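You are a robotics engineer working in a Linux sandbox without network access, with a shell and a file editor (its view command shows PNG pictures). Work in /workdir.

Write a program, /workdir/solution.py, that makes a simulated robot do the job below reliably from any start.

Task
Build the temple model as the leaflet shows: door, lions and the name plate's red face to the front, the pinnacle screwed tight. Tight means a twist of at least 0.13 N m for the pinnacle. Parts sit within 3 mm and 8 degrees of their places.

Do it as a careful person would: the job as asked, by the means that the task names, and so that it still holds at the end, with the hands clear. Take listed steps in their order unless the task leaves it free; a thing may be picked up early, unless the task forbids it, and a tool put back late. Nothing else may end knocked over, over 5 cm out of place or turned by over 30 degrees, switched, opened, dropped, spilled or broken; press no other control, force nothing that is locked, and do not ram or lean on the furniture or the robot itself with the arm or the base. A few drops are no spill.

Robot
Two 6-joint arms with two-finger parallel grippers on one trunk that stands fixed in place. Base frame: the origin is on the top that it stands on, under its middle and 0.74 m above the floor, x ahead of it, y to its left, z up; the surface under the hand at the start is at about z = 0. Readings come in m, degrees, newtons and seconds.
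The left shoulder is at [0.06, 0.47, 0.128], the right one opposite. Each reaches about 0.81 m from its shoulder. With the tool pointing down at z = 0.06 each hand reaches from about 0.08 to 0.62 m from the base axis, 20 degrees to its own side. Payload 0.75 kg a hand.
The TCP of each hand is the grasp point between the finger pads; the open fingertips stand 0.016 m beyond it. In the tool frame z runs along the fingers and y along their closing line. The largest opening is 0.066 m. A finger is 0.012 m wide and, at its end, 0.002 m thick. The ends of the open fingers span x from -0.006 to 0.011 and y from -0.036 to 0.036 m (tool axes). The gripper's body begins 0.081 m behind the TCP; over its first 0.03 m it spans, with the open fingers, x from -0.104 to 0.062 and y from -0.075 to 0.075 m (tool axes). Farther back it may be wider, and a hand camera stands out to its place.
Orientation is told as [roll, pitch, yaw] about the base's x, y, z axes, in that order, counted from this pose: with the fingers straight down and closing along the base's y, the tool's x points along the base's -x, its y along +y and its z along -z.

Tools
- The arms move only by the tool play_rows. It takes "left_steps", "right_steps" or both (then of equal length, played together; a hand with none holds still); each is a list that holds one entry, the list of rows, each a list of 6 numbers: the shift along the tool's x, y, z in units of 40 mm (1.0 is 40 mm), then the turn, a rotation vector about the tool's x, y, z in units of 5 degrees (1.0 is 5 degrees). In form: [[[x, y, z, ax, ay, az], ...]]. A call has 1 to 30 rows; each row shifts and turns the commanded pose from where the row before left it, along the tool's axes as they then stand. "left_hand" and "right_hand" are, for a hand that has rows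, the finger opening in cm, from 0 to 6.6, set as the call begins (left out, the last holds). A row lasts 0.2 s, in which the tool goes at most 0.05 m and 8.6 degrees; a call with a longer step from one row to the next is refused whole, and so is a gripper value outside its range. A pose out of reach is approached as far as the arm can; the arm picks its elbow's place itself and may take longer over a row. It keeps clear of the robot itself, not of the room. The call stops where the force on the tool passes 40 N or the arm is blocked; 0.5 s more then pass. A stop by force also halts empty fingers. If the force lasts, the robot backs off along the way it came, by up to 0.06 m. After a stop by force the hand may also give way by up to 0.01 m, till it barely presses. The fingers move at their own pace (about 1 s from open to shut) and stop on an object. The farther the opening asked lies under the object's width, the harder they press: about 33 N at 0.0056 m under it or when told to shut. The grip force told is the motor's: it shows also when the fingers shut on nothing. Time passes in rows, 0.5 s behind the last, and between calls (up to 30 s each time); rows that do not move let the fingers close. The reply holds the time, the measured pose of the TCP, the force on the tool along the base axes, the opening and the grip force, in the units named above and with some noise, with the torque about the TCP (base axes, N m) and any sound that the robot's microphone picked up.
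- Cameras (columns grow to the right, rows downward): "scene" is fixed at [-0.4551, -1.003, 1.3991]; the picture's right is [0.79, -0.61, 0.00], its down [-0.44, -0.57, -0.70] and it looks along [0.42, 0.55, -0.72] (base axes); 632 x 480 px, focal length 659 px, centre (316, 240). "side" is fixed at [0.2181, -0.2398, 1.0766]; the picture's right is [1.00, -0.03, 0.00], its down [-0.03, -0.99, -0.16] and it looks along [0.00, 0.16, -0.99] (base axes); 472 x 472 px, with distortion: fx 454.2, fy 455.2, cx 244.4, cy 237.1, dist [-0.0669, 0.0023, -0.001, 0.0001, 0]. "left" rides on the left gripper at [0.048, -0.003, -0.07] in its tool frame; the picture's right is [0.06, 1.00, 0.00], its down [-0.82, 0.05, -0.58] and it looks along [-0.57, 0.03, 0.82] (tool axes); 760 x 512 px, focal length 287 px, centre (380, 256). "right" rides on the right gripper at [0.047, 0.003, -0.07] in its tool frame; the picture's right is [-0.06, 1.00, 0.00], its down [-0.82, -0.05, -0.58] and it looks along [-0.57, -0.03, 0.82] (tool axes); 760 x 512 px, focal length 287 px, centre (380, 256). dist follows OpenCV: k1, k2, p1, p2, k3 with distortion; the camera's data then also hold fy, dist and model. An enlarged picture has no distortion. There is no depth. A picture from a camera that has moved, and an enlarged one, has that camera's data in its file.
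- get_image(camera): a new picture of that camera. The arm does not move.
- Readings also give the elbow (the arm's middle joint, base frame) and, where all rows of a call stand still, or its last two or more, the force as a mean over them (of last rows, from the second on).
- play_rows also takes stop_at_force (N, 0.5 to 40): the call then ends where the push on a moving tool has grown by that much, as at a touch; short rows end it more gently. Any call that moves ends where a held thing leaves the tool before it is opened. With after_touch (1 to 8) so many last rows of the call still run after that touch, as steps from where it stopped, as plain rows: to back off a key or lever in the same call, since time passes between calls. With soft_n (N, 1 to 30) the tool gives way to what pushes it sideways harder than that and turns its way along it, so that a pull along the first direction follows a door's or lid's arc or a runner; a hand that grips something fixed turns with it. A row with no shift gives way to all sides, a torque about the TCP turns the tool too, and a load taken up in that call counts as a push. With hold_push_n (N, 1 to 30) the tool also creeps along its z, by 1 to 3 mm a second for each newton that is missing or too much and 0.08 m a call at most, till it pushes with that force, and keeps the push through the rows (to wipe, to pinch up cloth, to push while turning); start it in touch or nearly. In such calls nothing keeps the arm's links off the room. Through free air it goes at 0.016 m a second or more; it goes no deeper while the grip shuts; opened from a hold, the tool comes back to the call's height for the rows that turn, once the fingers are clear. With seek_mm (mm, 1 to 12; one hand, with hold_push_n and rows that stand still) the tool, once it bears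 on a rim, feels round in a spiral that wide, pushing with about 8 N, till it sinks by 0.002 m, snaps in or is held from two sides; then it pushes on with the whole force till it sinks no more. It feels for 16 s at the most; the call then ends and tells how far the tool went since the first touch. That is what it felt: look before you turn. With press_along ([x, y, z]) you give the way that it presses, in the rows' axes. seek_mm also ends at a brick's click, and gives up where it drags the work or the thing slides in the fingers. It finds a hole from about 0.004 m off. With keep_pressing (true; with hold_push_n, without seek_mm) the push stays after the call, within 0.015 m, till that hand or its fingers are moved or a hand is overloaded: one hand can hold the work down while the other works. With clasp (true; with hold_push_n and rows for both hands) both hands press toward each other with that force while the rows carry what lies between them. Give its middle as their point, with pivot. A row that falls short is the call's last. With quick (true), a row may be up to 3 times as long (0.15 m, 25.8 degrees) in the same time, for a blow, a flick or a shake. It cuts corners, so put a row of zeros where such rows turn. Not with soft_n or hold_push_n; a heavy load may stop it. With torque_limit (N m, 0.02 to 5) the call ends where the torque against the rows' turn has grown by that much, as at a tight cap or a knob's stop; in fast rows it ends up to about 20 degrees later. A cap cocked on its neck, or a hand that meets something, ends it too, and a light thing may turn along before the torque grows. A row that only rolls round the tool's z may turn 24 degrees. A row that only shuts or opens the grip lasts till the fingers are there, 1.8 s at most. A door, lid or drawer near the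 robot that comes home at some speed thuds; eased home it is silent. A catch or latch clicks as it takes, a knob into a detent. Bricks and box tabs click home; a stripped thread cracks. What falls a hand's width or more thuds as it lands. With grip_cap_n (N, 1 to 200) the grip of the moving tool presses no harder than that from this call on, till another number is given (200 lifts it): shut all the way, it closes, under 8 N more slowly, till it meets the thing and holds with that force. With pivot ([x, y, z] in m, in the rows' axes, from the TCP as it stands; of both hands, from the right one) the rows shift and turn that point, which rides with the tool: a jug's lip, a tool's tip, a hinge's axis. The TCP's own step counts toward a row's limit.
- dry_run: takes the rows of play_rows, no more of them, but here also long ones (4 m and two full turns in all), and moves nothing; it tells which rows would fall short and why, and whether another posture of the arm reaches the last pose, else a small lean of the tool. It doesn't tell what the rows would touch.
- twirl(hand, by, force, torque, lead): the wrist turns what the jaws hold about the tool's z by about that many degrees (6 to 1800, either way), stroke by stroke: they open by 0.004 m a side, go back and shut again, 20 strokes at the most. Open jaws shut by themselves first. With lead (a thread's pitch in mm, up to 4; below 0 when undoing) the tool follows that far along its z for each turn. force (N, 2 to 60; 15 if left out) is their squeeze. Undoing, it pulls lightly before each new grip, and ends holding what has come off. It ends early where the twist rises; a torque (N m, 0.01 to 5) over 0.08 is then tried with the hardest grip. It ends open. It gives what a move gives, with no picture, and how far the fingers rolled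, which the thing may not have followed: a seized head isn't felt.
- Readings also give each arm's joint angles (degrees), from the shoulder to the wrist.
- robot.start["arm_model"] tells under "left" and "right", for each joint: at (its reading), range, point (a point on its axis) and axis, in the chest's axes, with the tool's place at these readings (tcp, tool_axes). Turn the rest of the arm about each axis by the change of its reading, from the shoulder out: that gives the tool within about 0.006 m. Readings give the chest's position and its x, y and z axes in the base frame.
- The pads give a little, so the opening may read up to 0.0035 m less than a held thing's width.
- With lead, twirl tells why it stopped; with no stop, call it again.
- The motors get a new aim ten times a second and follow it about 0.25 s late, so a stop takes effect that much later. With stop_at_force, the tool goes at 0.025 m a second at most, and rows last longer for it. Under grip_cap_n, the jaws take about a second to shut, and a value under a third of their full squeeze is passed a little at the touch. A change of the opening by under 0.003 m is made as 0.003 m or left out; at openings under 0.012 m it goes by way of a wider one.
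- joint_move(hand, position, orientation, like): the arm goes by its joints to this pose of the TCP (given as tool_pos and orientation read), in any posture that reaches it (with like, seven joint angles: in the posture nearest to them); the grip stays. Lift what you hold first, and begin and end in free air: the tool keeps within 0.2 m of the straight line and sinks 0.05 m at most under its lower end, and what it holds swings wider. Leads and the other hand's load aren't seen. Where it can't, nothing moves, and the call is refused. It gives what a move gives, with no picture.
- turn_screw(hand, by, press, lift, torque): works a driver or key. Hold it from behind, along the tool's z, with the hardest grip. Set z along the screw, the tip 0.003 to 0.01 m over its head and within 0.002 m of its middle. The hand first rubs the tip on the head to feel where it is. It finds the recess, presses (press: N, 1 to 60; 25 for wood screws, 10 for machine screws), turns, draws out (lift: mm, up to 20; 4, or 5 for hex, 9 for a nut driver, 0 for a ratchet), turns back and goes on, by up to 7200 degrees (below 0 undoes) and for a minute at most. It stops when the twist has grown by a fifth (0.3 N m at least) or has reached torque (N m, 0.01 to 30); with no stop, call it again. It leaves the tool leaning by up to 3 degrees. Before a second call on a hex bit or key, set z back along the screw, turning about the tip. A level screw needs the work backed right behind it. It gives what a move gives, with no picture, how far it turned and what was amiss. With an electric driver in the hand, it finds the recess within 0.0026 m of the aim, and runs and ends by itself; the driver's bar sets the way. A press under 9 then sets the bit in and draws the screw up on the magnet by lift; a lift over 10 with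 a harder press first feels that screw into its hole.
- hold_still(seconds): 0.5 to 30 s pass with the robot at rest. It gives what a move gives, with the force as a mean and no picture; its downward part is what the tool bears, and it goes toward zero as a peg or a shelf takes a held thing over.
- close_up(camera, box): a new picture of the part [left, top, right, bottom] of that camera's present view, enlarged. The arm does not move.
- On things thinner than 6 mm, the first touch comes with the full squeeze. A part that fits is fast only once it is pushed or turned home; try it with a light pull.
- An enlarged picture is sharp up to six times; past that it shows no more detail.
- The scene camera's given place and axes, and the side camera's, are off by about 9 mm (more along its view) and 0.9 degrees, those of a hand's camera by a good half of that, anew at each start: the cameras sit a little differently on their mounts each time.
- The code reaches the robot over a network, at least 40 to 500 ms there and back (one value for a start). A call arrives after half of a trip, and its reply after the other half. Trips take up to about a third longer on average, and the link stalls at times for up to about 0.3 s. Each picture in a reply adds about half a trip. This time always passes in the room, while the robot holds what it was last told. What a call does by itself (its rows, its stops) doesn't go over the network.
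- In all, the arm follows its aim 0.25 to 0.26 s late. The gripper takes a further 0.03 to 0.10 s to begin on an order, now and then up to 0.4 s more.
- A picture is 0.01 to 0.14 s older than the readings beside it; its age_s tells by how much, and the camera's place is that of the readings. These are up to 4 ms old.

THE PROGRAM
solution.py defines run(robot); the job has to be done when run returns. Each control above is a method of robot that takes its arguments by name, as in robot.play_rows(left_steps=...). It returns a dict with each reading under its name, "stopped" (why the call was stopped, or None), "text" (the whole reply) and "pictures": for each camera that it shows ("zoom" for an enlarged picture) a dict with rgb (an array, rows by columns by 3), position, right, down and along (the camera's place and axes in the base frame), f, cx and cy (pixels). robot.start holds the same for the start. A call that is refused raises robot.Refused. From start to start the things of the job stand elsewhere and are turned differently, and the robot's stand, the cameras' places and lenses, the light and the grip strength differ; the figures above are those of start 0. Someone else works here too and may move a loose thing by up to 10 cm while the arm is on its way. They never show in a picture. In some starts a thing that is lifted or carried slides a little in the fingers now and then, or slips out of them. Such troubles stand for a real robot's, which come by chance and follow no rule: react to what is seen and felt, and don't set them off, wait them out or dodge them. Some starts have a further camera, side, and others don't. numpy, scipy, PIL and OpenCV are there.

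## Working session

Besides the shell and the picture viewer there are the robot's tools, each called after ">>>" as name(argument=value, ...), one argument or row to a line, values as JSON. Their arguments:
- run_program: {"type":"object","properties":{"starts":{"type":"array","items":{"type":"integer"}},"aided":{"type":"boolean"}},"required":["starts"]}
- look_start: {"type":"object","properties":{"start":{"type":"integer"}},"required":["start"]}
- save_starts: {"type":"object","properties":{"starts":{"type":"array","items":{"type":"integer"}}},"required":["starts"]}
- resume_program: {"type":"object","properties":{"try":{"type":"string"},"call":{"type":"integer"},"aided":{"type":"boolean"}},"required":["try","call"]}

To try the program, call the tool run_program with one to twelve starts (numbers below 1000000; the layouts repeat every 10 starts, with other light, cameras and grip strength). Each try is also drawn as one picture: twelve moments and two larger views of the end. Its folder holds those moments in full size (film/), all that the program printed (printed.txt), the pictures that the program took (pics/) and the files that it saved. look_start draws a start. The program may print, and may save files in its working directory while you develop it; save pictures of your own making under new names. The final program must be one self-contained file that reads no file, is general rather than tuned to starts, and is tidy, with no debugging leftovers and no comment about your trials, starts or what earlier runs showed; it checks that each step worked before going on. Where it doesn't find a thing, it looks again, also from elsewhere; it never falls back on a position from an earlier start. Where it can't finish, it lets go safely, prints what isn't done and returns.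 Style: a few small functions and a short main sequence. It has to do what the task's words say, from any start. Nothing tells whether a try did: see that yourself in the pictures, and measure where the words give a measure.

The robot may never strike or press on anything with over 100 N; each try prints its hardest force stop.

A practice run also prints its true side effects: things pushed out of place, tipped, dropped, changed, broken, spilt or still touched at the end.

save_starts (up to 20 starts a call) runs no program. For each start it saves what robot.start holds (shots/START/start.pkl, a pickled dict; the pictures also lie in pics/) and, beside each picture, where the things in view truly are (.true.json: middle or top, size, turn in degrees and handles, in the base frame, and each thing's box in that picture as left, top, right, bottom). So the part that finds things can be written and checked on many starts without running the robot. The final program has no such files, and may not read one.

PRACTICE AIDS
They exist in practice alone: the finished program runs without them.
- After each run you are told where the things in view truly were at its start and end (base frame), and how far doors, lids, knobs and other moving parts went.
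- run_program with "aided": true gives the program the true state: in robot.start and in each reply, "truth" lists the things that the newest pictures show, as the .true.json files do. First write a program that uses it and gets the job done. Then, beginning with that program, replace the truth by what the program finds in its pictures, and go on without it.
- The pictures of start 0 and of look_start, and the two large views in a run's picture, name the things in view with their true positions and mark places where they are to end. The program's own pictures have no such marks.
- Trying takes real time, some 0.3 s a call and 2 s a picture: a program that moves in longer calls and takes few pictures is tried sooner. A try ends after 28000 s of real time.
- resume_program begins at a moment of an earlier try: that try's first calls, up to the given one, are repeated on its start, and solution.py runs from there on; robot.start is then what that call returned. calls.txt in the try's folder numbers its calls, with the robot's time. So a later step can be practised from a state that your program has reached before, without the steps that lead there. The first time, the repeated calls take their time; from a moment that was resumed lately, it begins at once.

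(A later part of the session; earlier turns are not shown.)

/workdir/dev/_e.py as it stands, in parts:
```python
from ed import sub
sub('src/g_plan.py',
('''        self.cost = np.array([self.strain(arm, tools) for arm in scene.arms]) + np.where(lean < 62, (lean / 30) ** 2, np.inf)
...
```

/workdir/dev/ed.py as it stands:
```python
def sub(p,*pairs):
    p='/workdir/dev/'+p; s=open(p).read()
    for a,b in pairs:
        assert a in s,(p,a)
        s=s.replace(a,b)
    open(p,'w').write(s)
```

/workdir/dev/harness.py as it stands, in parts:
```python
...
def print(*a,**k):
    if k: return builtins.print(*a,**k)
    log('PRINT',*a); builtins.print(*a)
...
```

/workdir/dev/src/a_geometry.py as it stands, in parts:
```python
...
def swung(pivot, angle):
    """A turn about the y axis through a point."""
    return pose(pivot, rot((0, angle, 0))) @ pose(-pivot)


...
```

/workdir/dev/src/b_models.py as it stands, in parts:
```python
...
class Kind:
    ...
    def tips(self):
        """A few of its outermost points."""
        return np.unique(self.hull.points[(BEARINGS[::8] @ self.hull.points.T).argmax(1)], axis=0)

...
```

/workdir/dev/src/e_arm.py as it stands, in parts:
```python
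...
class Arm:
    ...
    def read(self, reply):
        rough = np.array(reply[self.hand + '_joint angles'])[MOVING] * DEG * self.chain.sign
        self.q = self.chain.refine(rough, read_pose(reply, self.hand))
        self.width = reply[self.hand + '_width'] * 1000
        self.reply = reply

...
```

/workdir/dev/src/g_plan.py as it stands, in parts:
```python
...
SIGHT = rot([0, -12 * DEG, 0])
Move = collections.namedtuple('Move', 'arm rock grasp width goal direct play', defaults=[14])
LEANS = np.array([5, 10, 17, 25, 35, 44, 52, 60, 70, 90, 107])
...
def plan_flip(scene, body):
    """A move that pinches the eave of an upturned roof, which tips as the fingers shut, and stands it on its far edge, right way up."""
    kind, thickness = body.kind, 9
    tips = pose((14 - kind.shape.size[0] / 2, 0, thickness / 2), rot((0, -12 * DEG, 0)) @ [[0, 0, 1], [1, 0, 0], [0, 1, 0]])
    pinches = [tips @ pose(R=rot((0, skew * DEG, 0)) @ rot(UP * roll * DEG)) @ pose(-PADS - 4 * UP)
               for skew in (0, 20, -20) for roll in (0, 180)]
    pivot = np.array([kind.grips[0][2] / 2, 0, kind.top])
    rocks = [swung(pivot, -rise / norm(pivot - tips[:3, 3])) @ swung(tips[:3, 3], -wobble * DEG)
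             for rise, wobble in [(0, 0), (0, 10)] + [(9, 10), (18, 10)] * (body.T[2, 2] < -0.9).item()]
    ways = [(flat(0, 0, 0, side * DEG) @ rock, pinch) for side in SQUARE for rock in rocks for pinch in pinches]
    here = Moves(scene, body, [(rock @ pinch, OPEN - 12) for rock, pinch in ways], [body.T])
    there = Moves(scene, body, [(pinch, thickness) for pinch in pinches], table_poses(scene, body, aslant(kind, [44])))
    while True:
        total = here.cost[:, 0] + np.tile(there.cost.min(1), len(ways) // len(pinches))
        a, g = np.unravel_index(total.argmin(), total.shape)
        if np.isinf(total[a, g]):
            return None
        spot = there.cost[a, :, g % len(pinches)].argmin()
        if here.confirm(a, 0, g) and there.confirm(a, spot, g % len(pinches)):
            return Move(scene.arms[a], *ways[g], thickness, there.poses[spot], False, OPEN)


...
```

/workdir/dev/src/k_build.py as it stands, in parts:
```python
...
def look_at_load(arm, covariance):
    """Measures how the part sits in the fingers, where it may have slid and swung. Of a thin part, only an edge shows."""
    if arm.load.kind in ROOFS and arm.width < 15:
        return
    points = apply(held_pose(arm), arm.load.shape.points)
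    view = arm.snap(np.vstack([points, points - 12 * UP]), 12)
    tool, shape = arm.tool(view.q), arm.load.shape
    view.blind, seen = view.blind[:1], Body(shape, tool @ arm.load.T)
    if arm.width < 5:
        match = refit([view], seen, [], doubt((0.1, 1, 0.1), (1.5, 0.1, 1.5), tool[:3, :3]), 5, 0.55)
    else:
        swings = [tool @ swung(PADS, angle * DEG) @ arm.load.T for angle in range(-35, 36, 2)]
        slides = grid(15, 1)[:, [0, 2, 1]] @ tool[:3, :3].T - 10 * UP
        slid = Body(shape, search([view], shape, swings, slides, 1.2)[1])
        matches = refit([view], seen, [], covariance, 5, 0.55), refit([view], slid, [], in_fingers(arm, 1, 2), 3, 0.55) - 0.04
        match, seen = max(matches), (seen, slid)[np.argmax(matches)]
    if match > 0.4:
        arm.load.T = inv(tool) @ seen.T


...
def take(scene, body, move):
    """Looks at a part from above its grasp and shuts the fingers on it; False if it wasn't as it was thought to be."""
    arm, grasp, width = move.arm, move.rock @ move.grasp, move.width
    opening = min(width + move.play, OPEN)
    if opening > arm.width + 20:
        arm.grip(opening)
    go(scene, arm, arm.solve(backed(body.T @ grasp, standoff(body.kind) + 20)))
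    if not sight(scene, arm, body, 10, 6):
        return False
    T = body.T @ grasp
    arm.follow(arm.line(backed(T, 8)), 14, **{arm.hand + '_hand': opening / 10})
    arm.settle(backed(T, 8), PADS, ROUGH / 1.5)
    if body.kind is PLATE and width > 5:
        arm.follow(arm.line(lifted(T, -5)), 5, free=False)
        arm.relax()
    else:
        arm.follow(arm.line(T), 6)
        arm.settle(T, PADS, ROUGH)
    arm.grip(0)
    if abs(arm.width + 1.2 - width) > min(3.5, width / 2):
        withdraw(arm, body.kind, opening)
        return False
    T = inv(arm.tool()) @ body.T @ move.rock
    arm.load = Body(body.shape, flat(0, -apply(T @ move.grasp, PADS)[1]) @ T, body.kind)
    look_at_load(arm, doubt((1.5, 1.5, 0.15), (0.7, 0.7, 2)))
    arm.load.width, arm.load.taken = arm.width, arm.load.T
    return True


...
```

View /workdir/runs/038_start167/film.png

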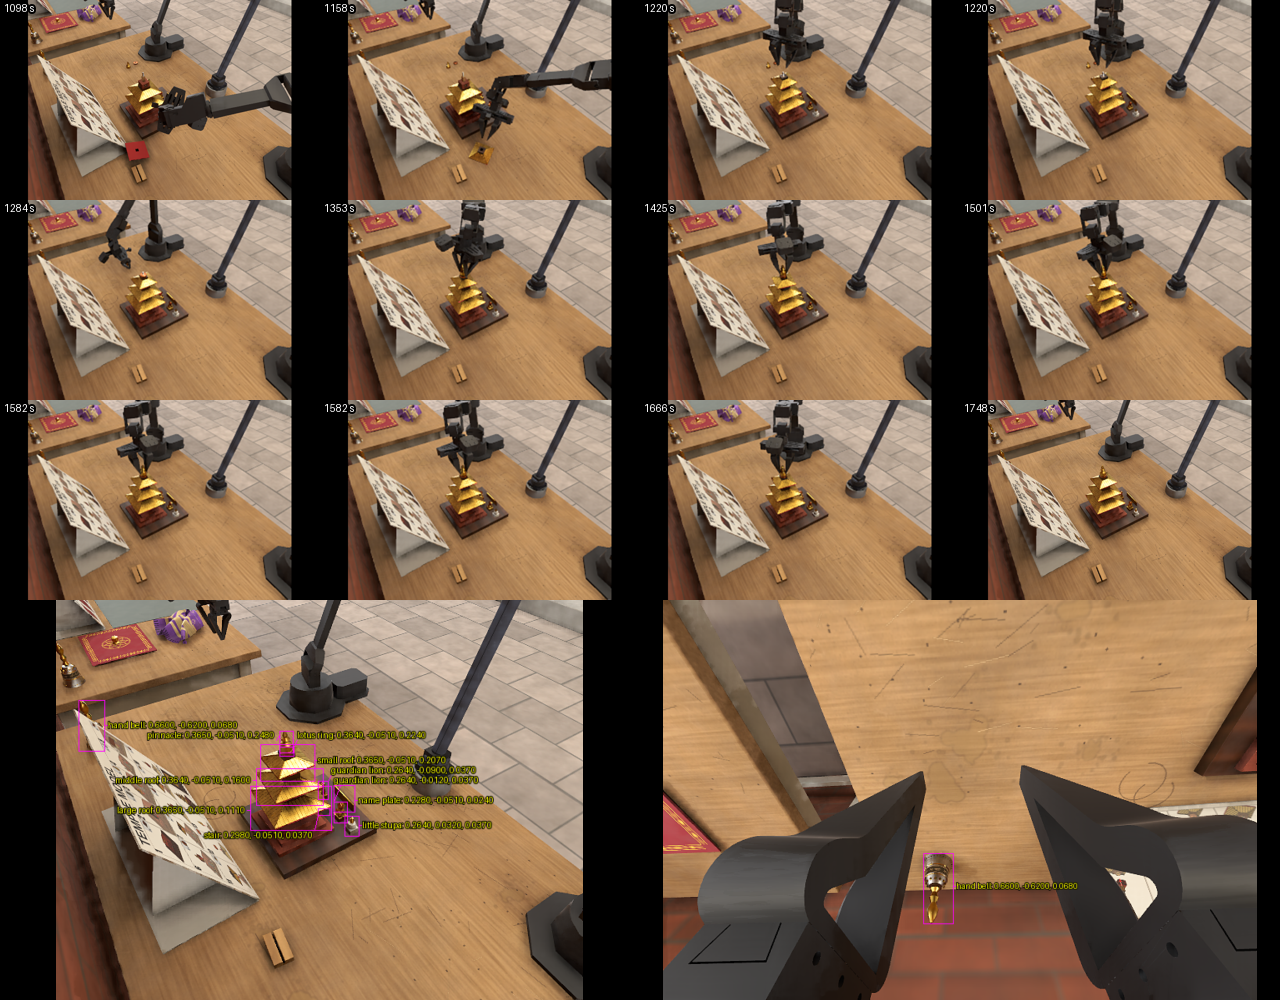

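```bash
cd /workdir/dev; cat drop_test.py; cat ed.py; cat build.py; cat src/l_screw.py; cat src/f_scene.py
```

```text
import sys
sys.path.insert(0,'/workdir/dev')
exec(open('/workdir/dev/lib.py').read()); exec(open('/workdir/dev/harness.py').read())
CHANCE={'name plate':0.5,'stair':0.5,'lion':0.4,'stupa':0.35}; DEFAULT=0.35
RNG=np.random.default_rng(int(os.getcwd().encode().hex()[-8:],16)+int(time.time()*1000)%100000)
DROP={'arm':False,'at':None}
_pick=pick_up; SEEN=set()
def pick_up(scene,body,move):
    step=len(steps_left(scene)); DROP['at']=None
    r=_pick(scene,body,move)
    if r and step not in SEEN and RNG.random()<CHANCE.get(body.kind.name,DEFAULT): DROP['at']=NOW[0]+RNG.uniform(0.3,6)
    if r: SEEN.add(step)
    return r
_let=let_go
def let_go(arm):
    DROP['at']=None; return _let(arm)
_play1=Arm.play
def _drop(a,aims,**k):
    if a.load and DROP['at'] is not None and not k:
        n=max(0,int((DROP['at']-NOW[0])/0.2))
        if n<len(aims):
            DROP['at']=None
            if n: _play1(a,aims[:n])
            kind=a.load.kind; low=apply(held_pose(a),kind.shape.points)[:,2].min()
            tilt=RNG.normal(size=3)*(6,14,0)*DEG*(low>25 and kind.shape.size[0]<60)
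            if tilt.any(): _play1(a,[a.command(a.solve(a.tool()@pose(PADS,rot(tilt))@pose(-PADS)),0)]*2)
            log('FORCED',kind.name,held_pose(a)[:3,3].round(),'low',round(low),'tilt',(tilt/DEG).round())
            load,a.load=a.load,None
            _play1(a,(list(aims[n:n+3])+[aims[-1]]*3)[:3],**{a.hand+'_hand':min(6.6,a.width/10+0.6)})
            _play1(a,[a.aim]*4); a.grip(0); a.load=load
            return _play1(a,[a.aim])
    return _play1(a,aims,**k)
Arm.play=_drop
run=dev_run
def sub(p,*pairs):
    p='/workdir/dev/'+p; s=open(p).read()
    for a,b in pairs:
        assert a in s,(p,a)
        s=s.replace(a,b)
    open(p,'w').write(s)
import glob
open('/workdir/solution.py','w').write('"""Builds the temple model: finds the parts with the hand cameras, sets them in and screws the pinnacle tight."""\n'+''.join(open(f).read() for f in sorted(glob.glob('/workdir/dev/src/*.py'))))


# ---------------------------------------------------------------- screwing the pinnacle on

TIGHT = 0.21
CENTRED = inv(np.diag([0.8, 0.8, 1.2, 1.5 * DEG, 1.5 * DEG, 4 * DEG]))


class Stroke:
    """Tool poses that turn about the pinnacle's upright axis; near the end of the arm's reach the tool leans."""

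    def __init__(self, scene, point):
        self.point = point
        arms = sorted(scene.arms, key=lambda arm: norm(point - arm.chain.shoulder))
        for (self.lean, self.half), self.arm in itertools.product([(0, 72), (4, 60), (8, 60), (13, 48), (20, 48), (30, 36)], arms):
            if self.arm.chain.strain(self.path(-self.half, self.half)).max() < 0.8:
                return
        raise Trouble('the pinnacle is out of reach')

    def at(self, angle, lean=None):
        x, y, _ = self.point - self.arm.chain.shoulder
        R = rot(UP * (np.arctan2(y, x) - angle * DEG)) @ DOWN @ rot([0, -(lean or self.lean) * DEG, 0])
        return pose(self.point - R @ PADS, R)

    def path(self, first, last, press=0):
        angles = np.linspace(first, last, int(abs(last - first) / 8) + 2)[1:]
        return self.arm.solve(np.array([lifted(self.at(angle), -press) for angle in angles]))


def wind(stroke, twists):
    """Grips and turns step by step, noting the twist; returns the angle reached and whether the pinnacle is tight."""
    arm, angle = stroke.arm, -stroke.half
    arm.settle(stroke.at(angle), PADS, CENTRED)
    arm.grip(0)
    while angle < stroke.half and 19.5 < arm.width < 23.6:
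        step = np.clip(20 - 100 * twists[-1], 5, 14)
        if not arm.follow(stroke.path(angle, angle + step, 1), free=False):
            raise Trouble('the turning was stopped')
        angle += step
        twists.append(arm.twist)
        if min(twists[-2:]) - np.clip(np.median(twists), 0, 0.06) > TIGHT:
            return angle, True
    if angle < stroke.half:
        raise Trouble("the fingers don't hold the pinnacle")
    return angle, False


def unwind(scene, stroke, angle):
    """Turns the storeys back through their play till the top roof stands square."""
    arm, roof = stroke.arm, next(body for body in scene.things if body.kind is SMALL_ROOF)
    for wanted in (3, 3, 0):
        seen = measure(scene, arm.snap(roof.points, 8), roof, 4, 21)
        skew = gap(seen.T, scene.base.T @ roof.seat)[5] / DEG - wanted if seen else 0
        if abs(skew) > 1:
            arm.follow(stroke.path(angle, angle + skew), free=False)
            angle += skew


def screw(scene, pinnacle):
    """Turns the pinnacle stroke by stroke till it is tight."""
    stroke = Stroke(scene, apply(pinnacle.T, UP * (8 - THREAD)))
    arm, twists = stroke.arm, [0]
    arm.grip(46)
    go(scene, arm, arm.solve(backed(stroke.at(0, max(17, stroke.lean)), 60)))
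    if not sight(scene, arm, pinnacle, 5):
        raise Trouble('the pinnacle is not where it was put')
    stroke.point[:2] = pinnacle.T[:2, 3]
    try:
        for T in (stroke.at(0, max(17, stroke.lean)), stroke.at(0)):
            arm.follow(arm.line(T), 10)
        for _ in range(30):
            arm.sync()
            arm.follow(stroke.path(0, -stroke.half))
            angle, tight = wind(stroke, twists)
            if tight:
                return unwind(scene, stroke, angle)
            arm.grip(36)
            arm.follow(stroke.path(angle, 0))
        raise Trouble("the pinnacle turns but doesn't get tight")
    finally:
        arm.grip(46)
        for T in (stroke.at(0), stroke.at(0, max(17, stroke.lean))):
            arm.follow(arm.line(T), 10)
        withdraw(arm, PINNACLE, 46)


def screw_tight(scene):
    """Screws the pinnacle on and looks whether it has come down onto the ring."""
    pinnacle = next(body for body in scene.things if body.kind is PINNACLE)
    for _ in range(6):
        try:
            screw(scene, pinnacle)
            break
        except Trouble as trouble:
            print(trouble)
    else:
        raise Trouble('the pinnacle is not tight')
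    scene.move(pinnacle, lifted(pinnacle.T, -THREAD), SEATED)
    if not check_seat(scene, min(scene.arms, key=lambda arm: norm(arm.tool()[:3, 3] - pinnacle.middle)), pinnacle, pinnacle.seat):
        raise Trouble("the pinnacle is tight but doesn't sit on the ring")


# ---------------------------------------------------------------- what stands where

ON_TABLE = doubt((4, 4, 0.05), (0.05, 0.05, 10))
ANYHOW = doubt((4, 4, 1), (4, 4, 10))
WALL = 740
UNSEEN = Shape([box((30, 700), 700, (0, 100)), Solid(LEAFLET.shape.points * (1, 1.7, 1) + (600, 0, 0))])


def spheres(a, b, radius):
    points = np.linspace(a, b, int(norm(np.subtract(b, a)) / radius * 2) + 2)
    return np.c_[points, np.full(len(points), radius)]


def dots(T, shape, radius=0):
    return np.c_[apply(T, shape.cloud), np.full(len(shape.cloud), radius)]


def arm_spheres(arm, q):
    points, T = arm.chain.frames(q)[0], arm.tool(q)
    return np.vstack([spheres(points[1], points[2], 60), spheres(points[2], points[4], 60),
                      dots(T, GRIPPER_BODY, 8), dots(T, fingers(round(arm.width)))])


def from_segment(cloud, a, b):
    along = np.clip((cloud[:, :3] - a) @ (b - a) / norm(b - a) ** 2, 0, 1)
    return norm(cloud[:, :3] - a - np.outer(along, b - a), axis=1) - cloud[:, 3]


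class Sighting:
    """A body's pose as one picture has it, in the camera's frame, and how well."""

    def __init__(self, view, body, screens, landmark):
        H, g, _ = edge_terms(view, body, screens, 0.55)
        covariance = inv(H + inv(doubt(10, 10)))
        T, ray = nudged(body.T, covariance @ g), body.middle - view.T[:3, 3]
        blur = 0.12 / min(body.shape.reach, 60)
        covariance += doubt(0.15, 0.06 + blur / DEG, lever=T[:3, 3] - body.middle)
        covariance[:3, :3] += np.outer(ray, ray) * blur ** 2
        self.weight = np.linalg.cholesky(inv(covariance)).T
        self.arm, self.q, self.T, self.landmark = view.arm, view.q, inv(view.T) @ T, landmark

    def terms(self):
        """The weighted miss, and how it changes with the landmark's twist and with the arm's calibration."""
        frame = self.arm.camera(self.q) if self.landmark else self.arm.eye
        seen = frame @ self.T
        if self.landmark:
            return self.weight @ gap(seen, self.landmark.T), self.weight, -self.weight @ self.arm.sensitivity(self.q, seen[:3, 3])
        R = self.arm.tool(self.q)[:3, :3]
        weight, J = self.weight @ carried(R, (0, 0, 0)), np.zeros((6, 24))
        J[:, 12:18] = carried(np.eye(3), -frame[:3, 3])
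        return weight @ gap(seen, np.eye(4)), None, -weight @ J


class Scene:
    """The things on the table, and the sightings from which they and the arms' calibrations are reckoned."""

    def __init__(self, arms):
        self.arms, self.base = arms, None
        self.things, self.sightings, self.lost, self.decoys = [], [], [], []
        self.unseen = [Body(UNSEEN, flat(0, y)) for y in (-350, 350)]

    def add(self, kind, T, covariance=None, views=()):
        if covariance is None and T[2, 2] > 0.995 and abs(T[2, 3]) < 3:
            T = flat(*T[:2, 3], 0, yaw_of(T))
        T = T if T[2, 2] > 0.9 else kind.like_rest(T)
        body = Body(kind.shape, T, kind)
        body.views = list(views)
        self.move(body, T, covariance if covariance is not None else ON_TABLE if T[2, 2] > 0.999999 else ANYHOW)
        self.things.append(body)
        return body

    def move(self, body, T, covariance):
        """A thing that has been moved begins anew as a landmark; its sightings so far stay with a copy."""
        former = copy.copy(body)
        for sighting in self.sightings:
            if sighting.landmark is body:
                sighting.landmark = former
        body.T, body.expected, body.prior = T, T, inv(covariance)

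    def lose(self, body):
        self.things.remove(body)
        self.lost.append((body.kind, body.middle))

    def around(self, body):
        return [other for other in self.things if other is not body]

    def adjust(self, rounds=2):
        """Least squares over the calibrations and the landmarks, with little weight on stray sightings."""
        marks = list(dict.fromkeys(s.landmark for s in self.sightings if s.landmark))
        span = {arm: np.arange(24) + 24 * k for k, arm in enumerate(self.arms)}
        span.update({mark: np.arange(6) + 48 + 6 * k for k, mark in enumerate(marks)})
        for _ in range(rounds):
            H = block_diag(*[np.diag(Arm.SPREAD ** -2)] * 2, *[mark.prior for mark in marks])
            g = H @ np.concatenate([-arm.errors for arm in self.arms] + [gap(mark.expected, mark.T) for mark in marks])
            for sighting in self.sightings:
                miss, by_mark, by_arm = sighting.terms()
                at, J = span[sighting.arm], by_arm
                if sighting.landmark:
                    at, J = np.r_[at, span[sighting.landmark]], np.c_[J, by_mark]
                sighting.miss = norm(miss)
                trust = 1 / np.sqrt(1 + miss @ miss / 16)
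                H[np.ix_(at, at)] += trust * J.T @ J
                g[at] += trust * J.T @ miss
            step = np.linalg.solve(H, g)
            for arm in self.arms:
                arm.errors = arm.errors + step[span[arm]]
            for mark in marks:
                mark.T = nudged(mark.T, step[span[mark]])

    def other(self, arm):
        return self.arms[arm is self.arms[0]]

    def obstacles(self, without=(), arms=()):
        """Spheres (x, y, z, radius) on the robot's stands, on the things, and on these arms."""
        fixed = [spheres((0, 0, 20), (0, 0, 40), 52), spheres((0, 0, 60), (-150, 0, 560), 40)]
        for foot in (arm.chain.shoulder * (1, 1, 0) for arm in self.arms):
            fixed += [spheres(foot, foot + 130 * UP, 72), spheres(foot, foot - (130, 0, 0), 75)]
            fixed += [spheres(foot + 70 * way, foot + 99 * way, 12) for way in (rot(UP * k * DEG)[0] for k in range(0, 360, 10))]
        things = [dots(body.T, body.shape) for body in self.things + self.unseen if body not in without]
        return np.vstack(fixed + things + [arm_spheres(arm, arm.q) for arm in arms])


def clearance(arm, q, width, cloud, load=None, enough=40, floor=True):
    """How far the arm stays from the table, the wall and the obstacles. Only the fingers and the load may come close."""
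    points, _, T = arm.chain.frames(arm.true_angles(q))
    T = arm.stand @ T
    high = cloud[cloud[:, 2] + cloud[:, 3] > min(points[2, 2], points[4, 2]) - 55 - enough]
    least = min(enough, from_segment(high, points[2], points[4]).min(initial=np.inf) - 55)
    local = (cloud[:, :3] - T[:3, 3]) @ T[:3, :3]
    solids = [(s, 0) for s in fingers(round(width)).solids] + [(s, 6) for s in GRIPPER_BODY.solids] + [(load, 0)] * bool(load)
    close = norm(local - (0, 0, -80), axis=1) - cloud[:, 3] < 200 + enough
    local, radii = local[close], cloud[close, 3]
    for solid, berth in solids:
        corners = apply(T, solid.points)
        near = norm(local - solid.middle, axis=1) - radii < solid.reach + enough
        gaps = -solid.depth(local[near]) - radii[near]
        least = min(least, min(corners[:, 2].min() if floor else np.inf, WALL - corners[:, 0].max(), gaps.min(initial=np.inf)) - berth)
    return least
```

```bash
cd /workdir/dev; export OMP_NUM_THREADS=1 OPENBLAS_NUM_THREADS=1; python - <<'E'
from ed import sub
sub('src/g_plan.py',
("Move = collections.namedtuple('Move', 'arm rock grasp width goal direct play', defaults=[14])",
 "Move = collections.namedtuple('Move', 'arm rock grasp width goal direct room', defaults=[14])"),
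("""    rocks = [swung(pivot, -rise / norm(pivot - tips[:3, 3])) @ swung(tips[:3, 3], -wobble * DEG)
             for rise, wobble in [(0, 0), (0, 10)] + [(9, 10), (18, 10)] * (body.T[2, 2] < -0.9).item()]
""","""    gives = [(0, 0), (0, 10)] + ([(9, 10), (18, 10)] if body.T[2, 2] < -0.9 else [])
    rocks = [swung(pivot, -rise / norm(pivot - tips[:3, 3])) @ swung(tips[:3, 3], -wobble * DEG) for rise, wobble in gives]
"""))
sub('src/k_build.py',
("move.play","move.room"),
('''    """Measures how the part sits in the fingers, where it may have slid and swung. Of a thin part, only an edge shows."""
''','''    """Measures how the part sits in the fingers, where it may have slid and swung.

    Of a thin part, only an edge shows; a roof that is pinched by its eave shows too little."""
'''))
E
python build.py; cd ..; python -m pyflakes solution.py 2>/dev/null; awk 'length>140' solution.py | wc -l; wc solution.py; python - <<'E'
import re,ast
s=open('/workdir/solution.py').read()
t=ast.parse(s)
names=set()
for n in ast.walk(t):
    if isinstance(n,(ast.FunctionDef,ast.ClassDef)): names.add(n.name)
for n in t.body:
    if isinstance(n,ast.Assign):
        for x in ast.walk(n):
            if isinstance(x,ast.Name) and isinstance(x.ctx,ast.Store): names.add(x.id)
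print([n for n in names if len(re.findall(r'\b'+n+r'\b',s))<2])
print([l for l in s.split('\n') if l.startswith(('import','from'))])
print([l for l in s.split('\n') if 'truth' in l or 'open(' in l])
E
cp solution.py dev/old/solution_039.py; rm -rf dev/old/src_039; cp -r dev/src dev/old/src_039
```

```text
1
  2319  14762 113525 solution.py
['run']
['import collections', 'import contextlib', 'import copy', 'import functools', 'import itertools', 'import cv2', 'import numpy as np', 'from scipy.linalg import block_diag', 'from scipy.spatial import ConvexHull', 'from scipy.spatial.transform import Rotation']
[]
```

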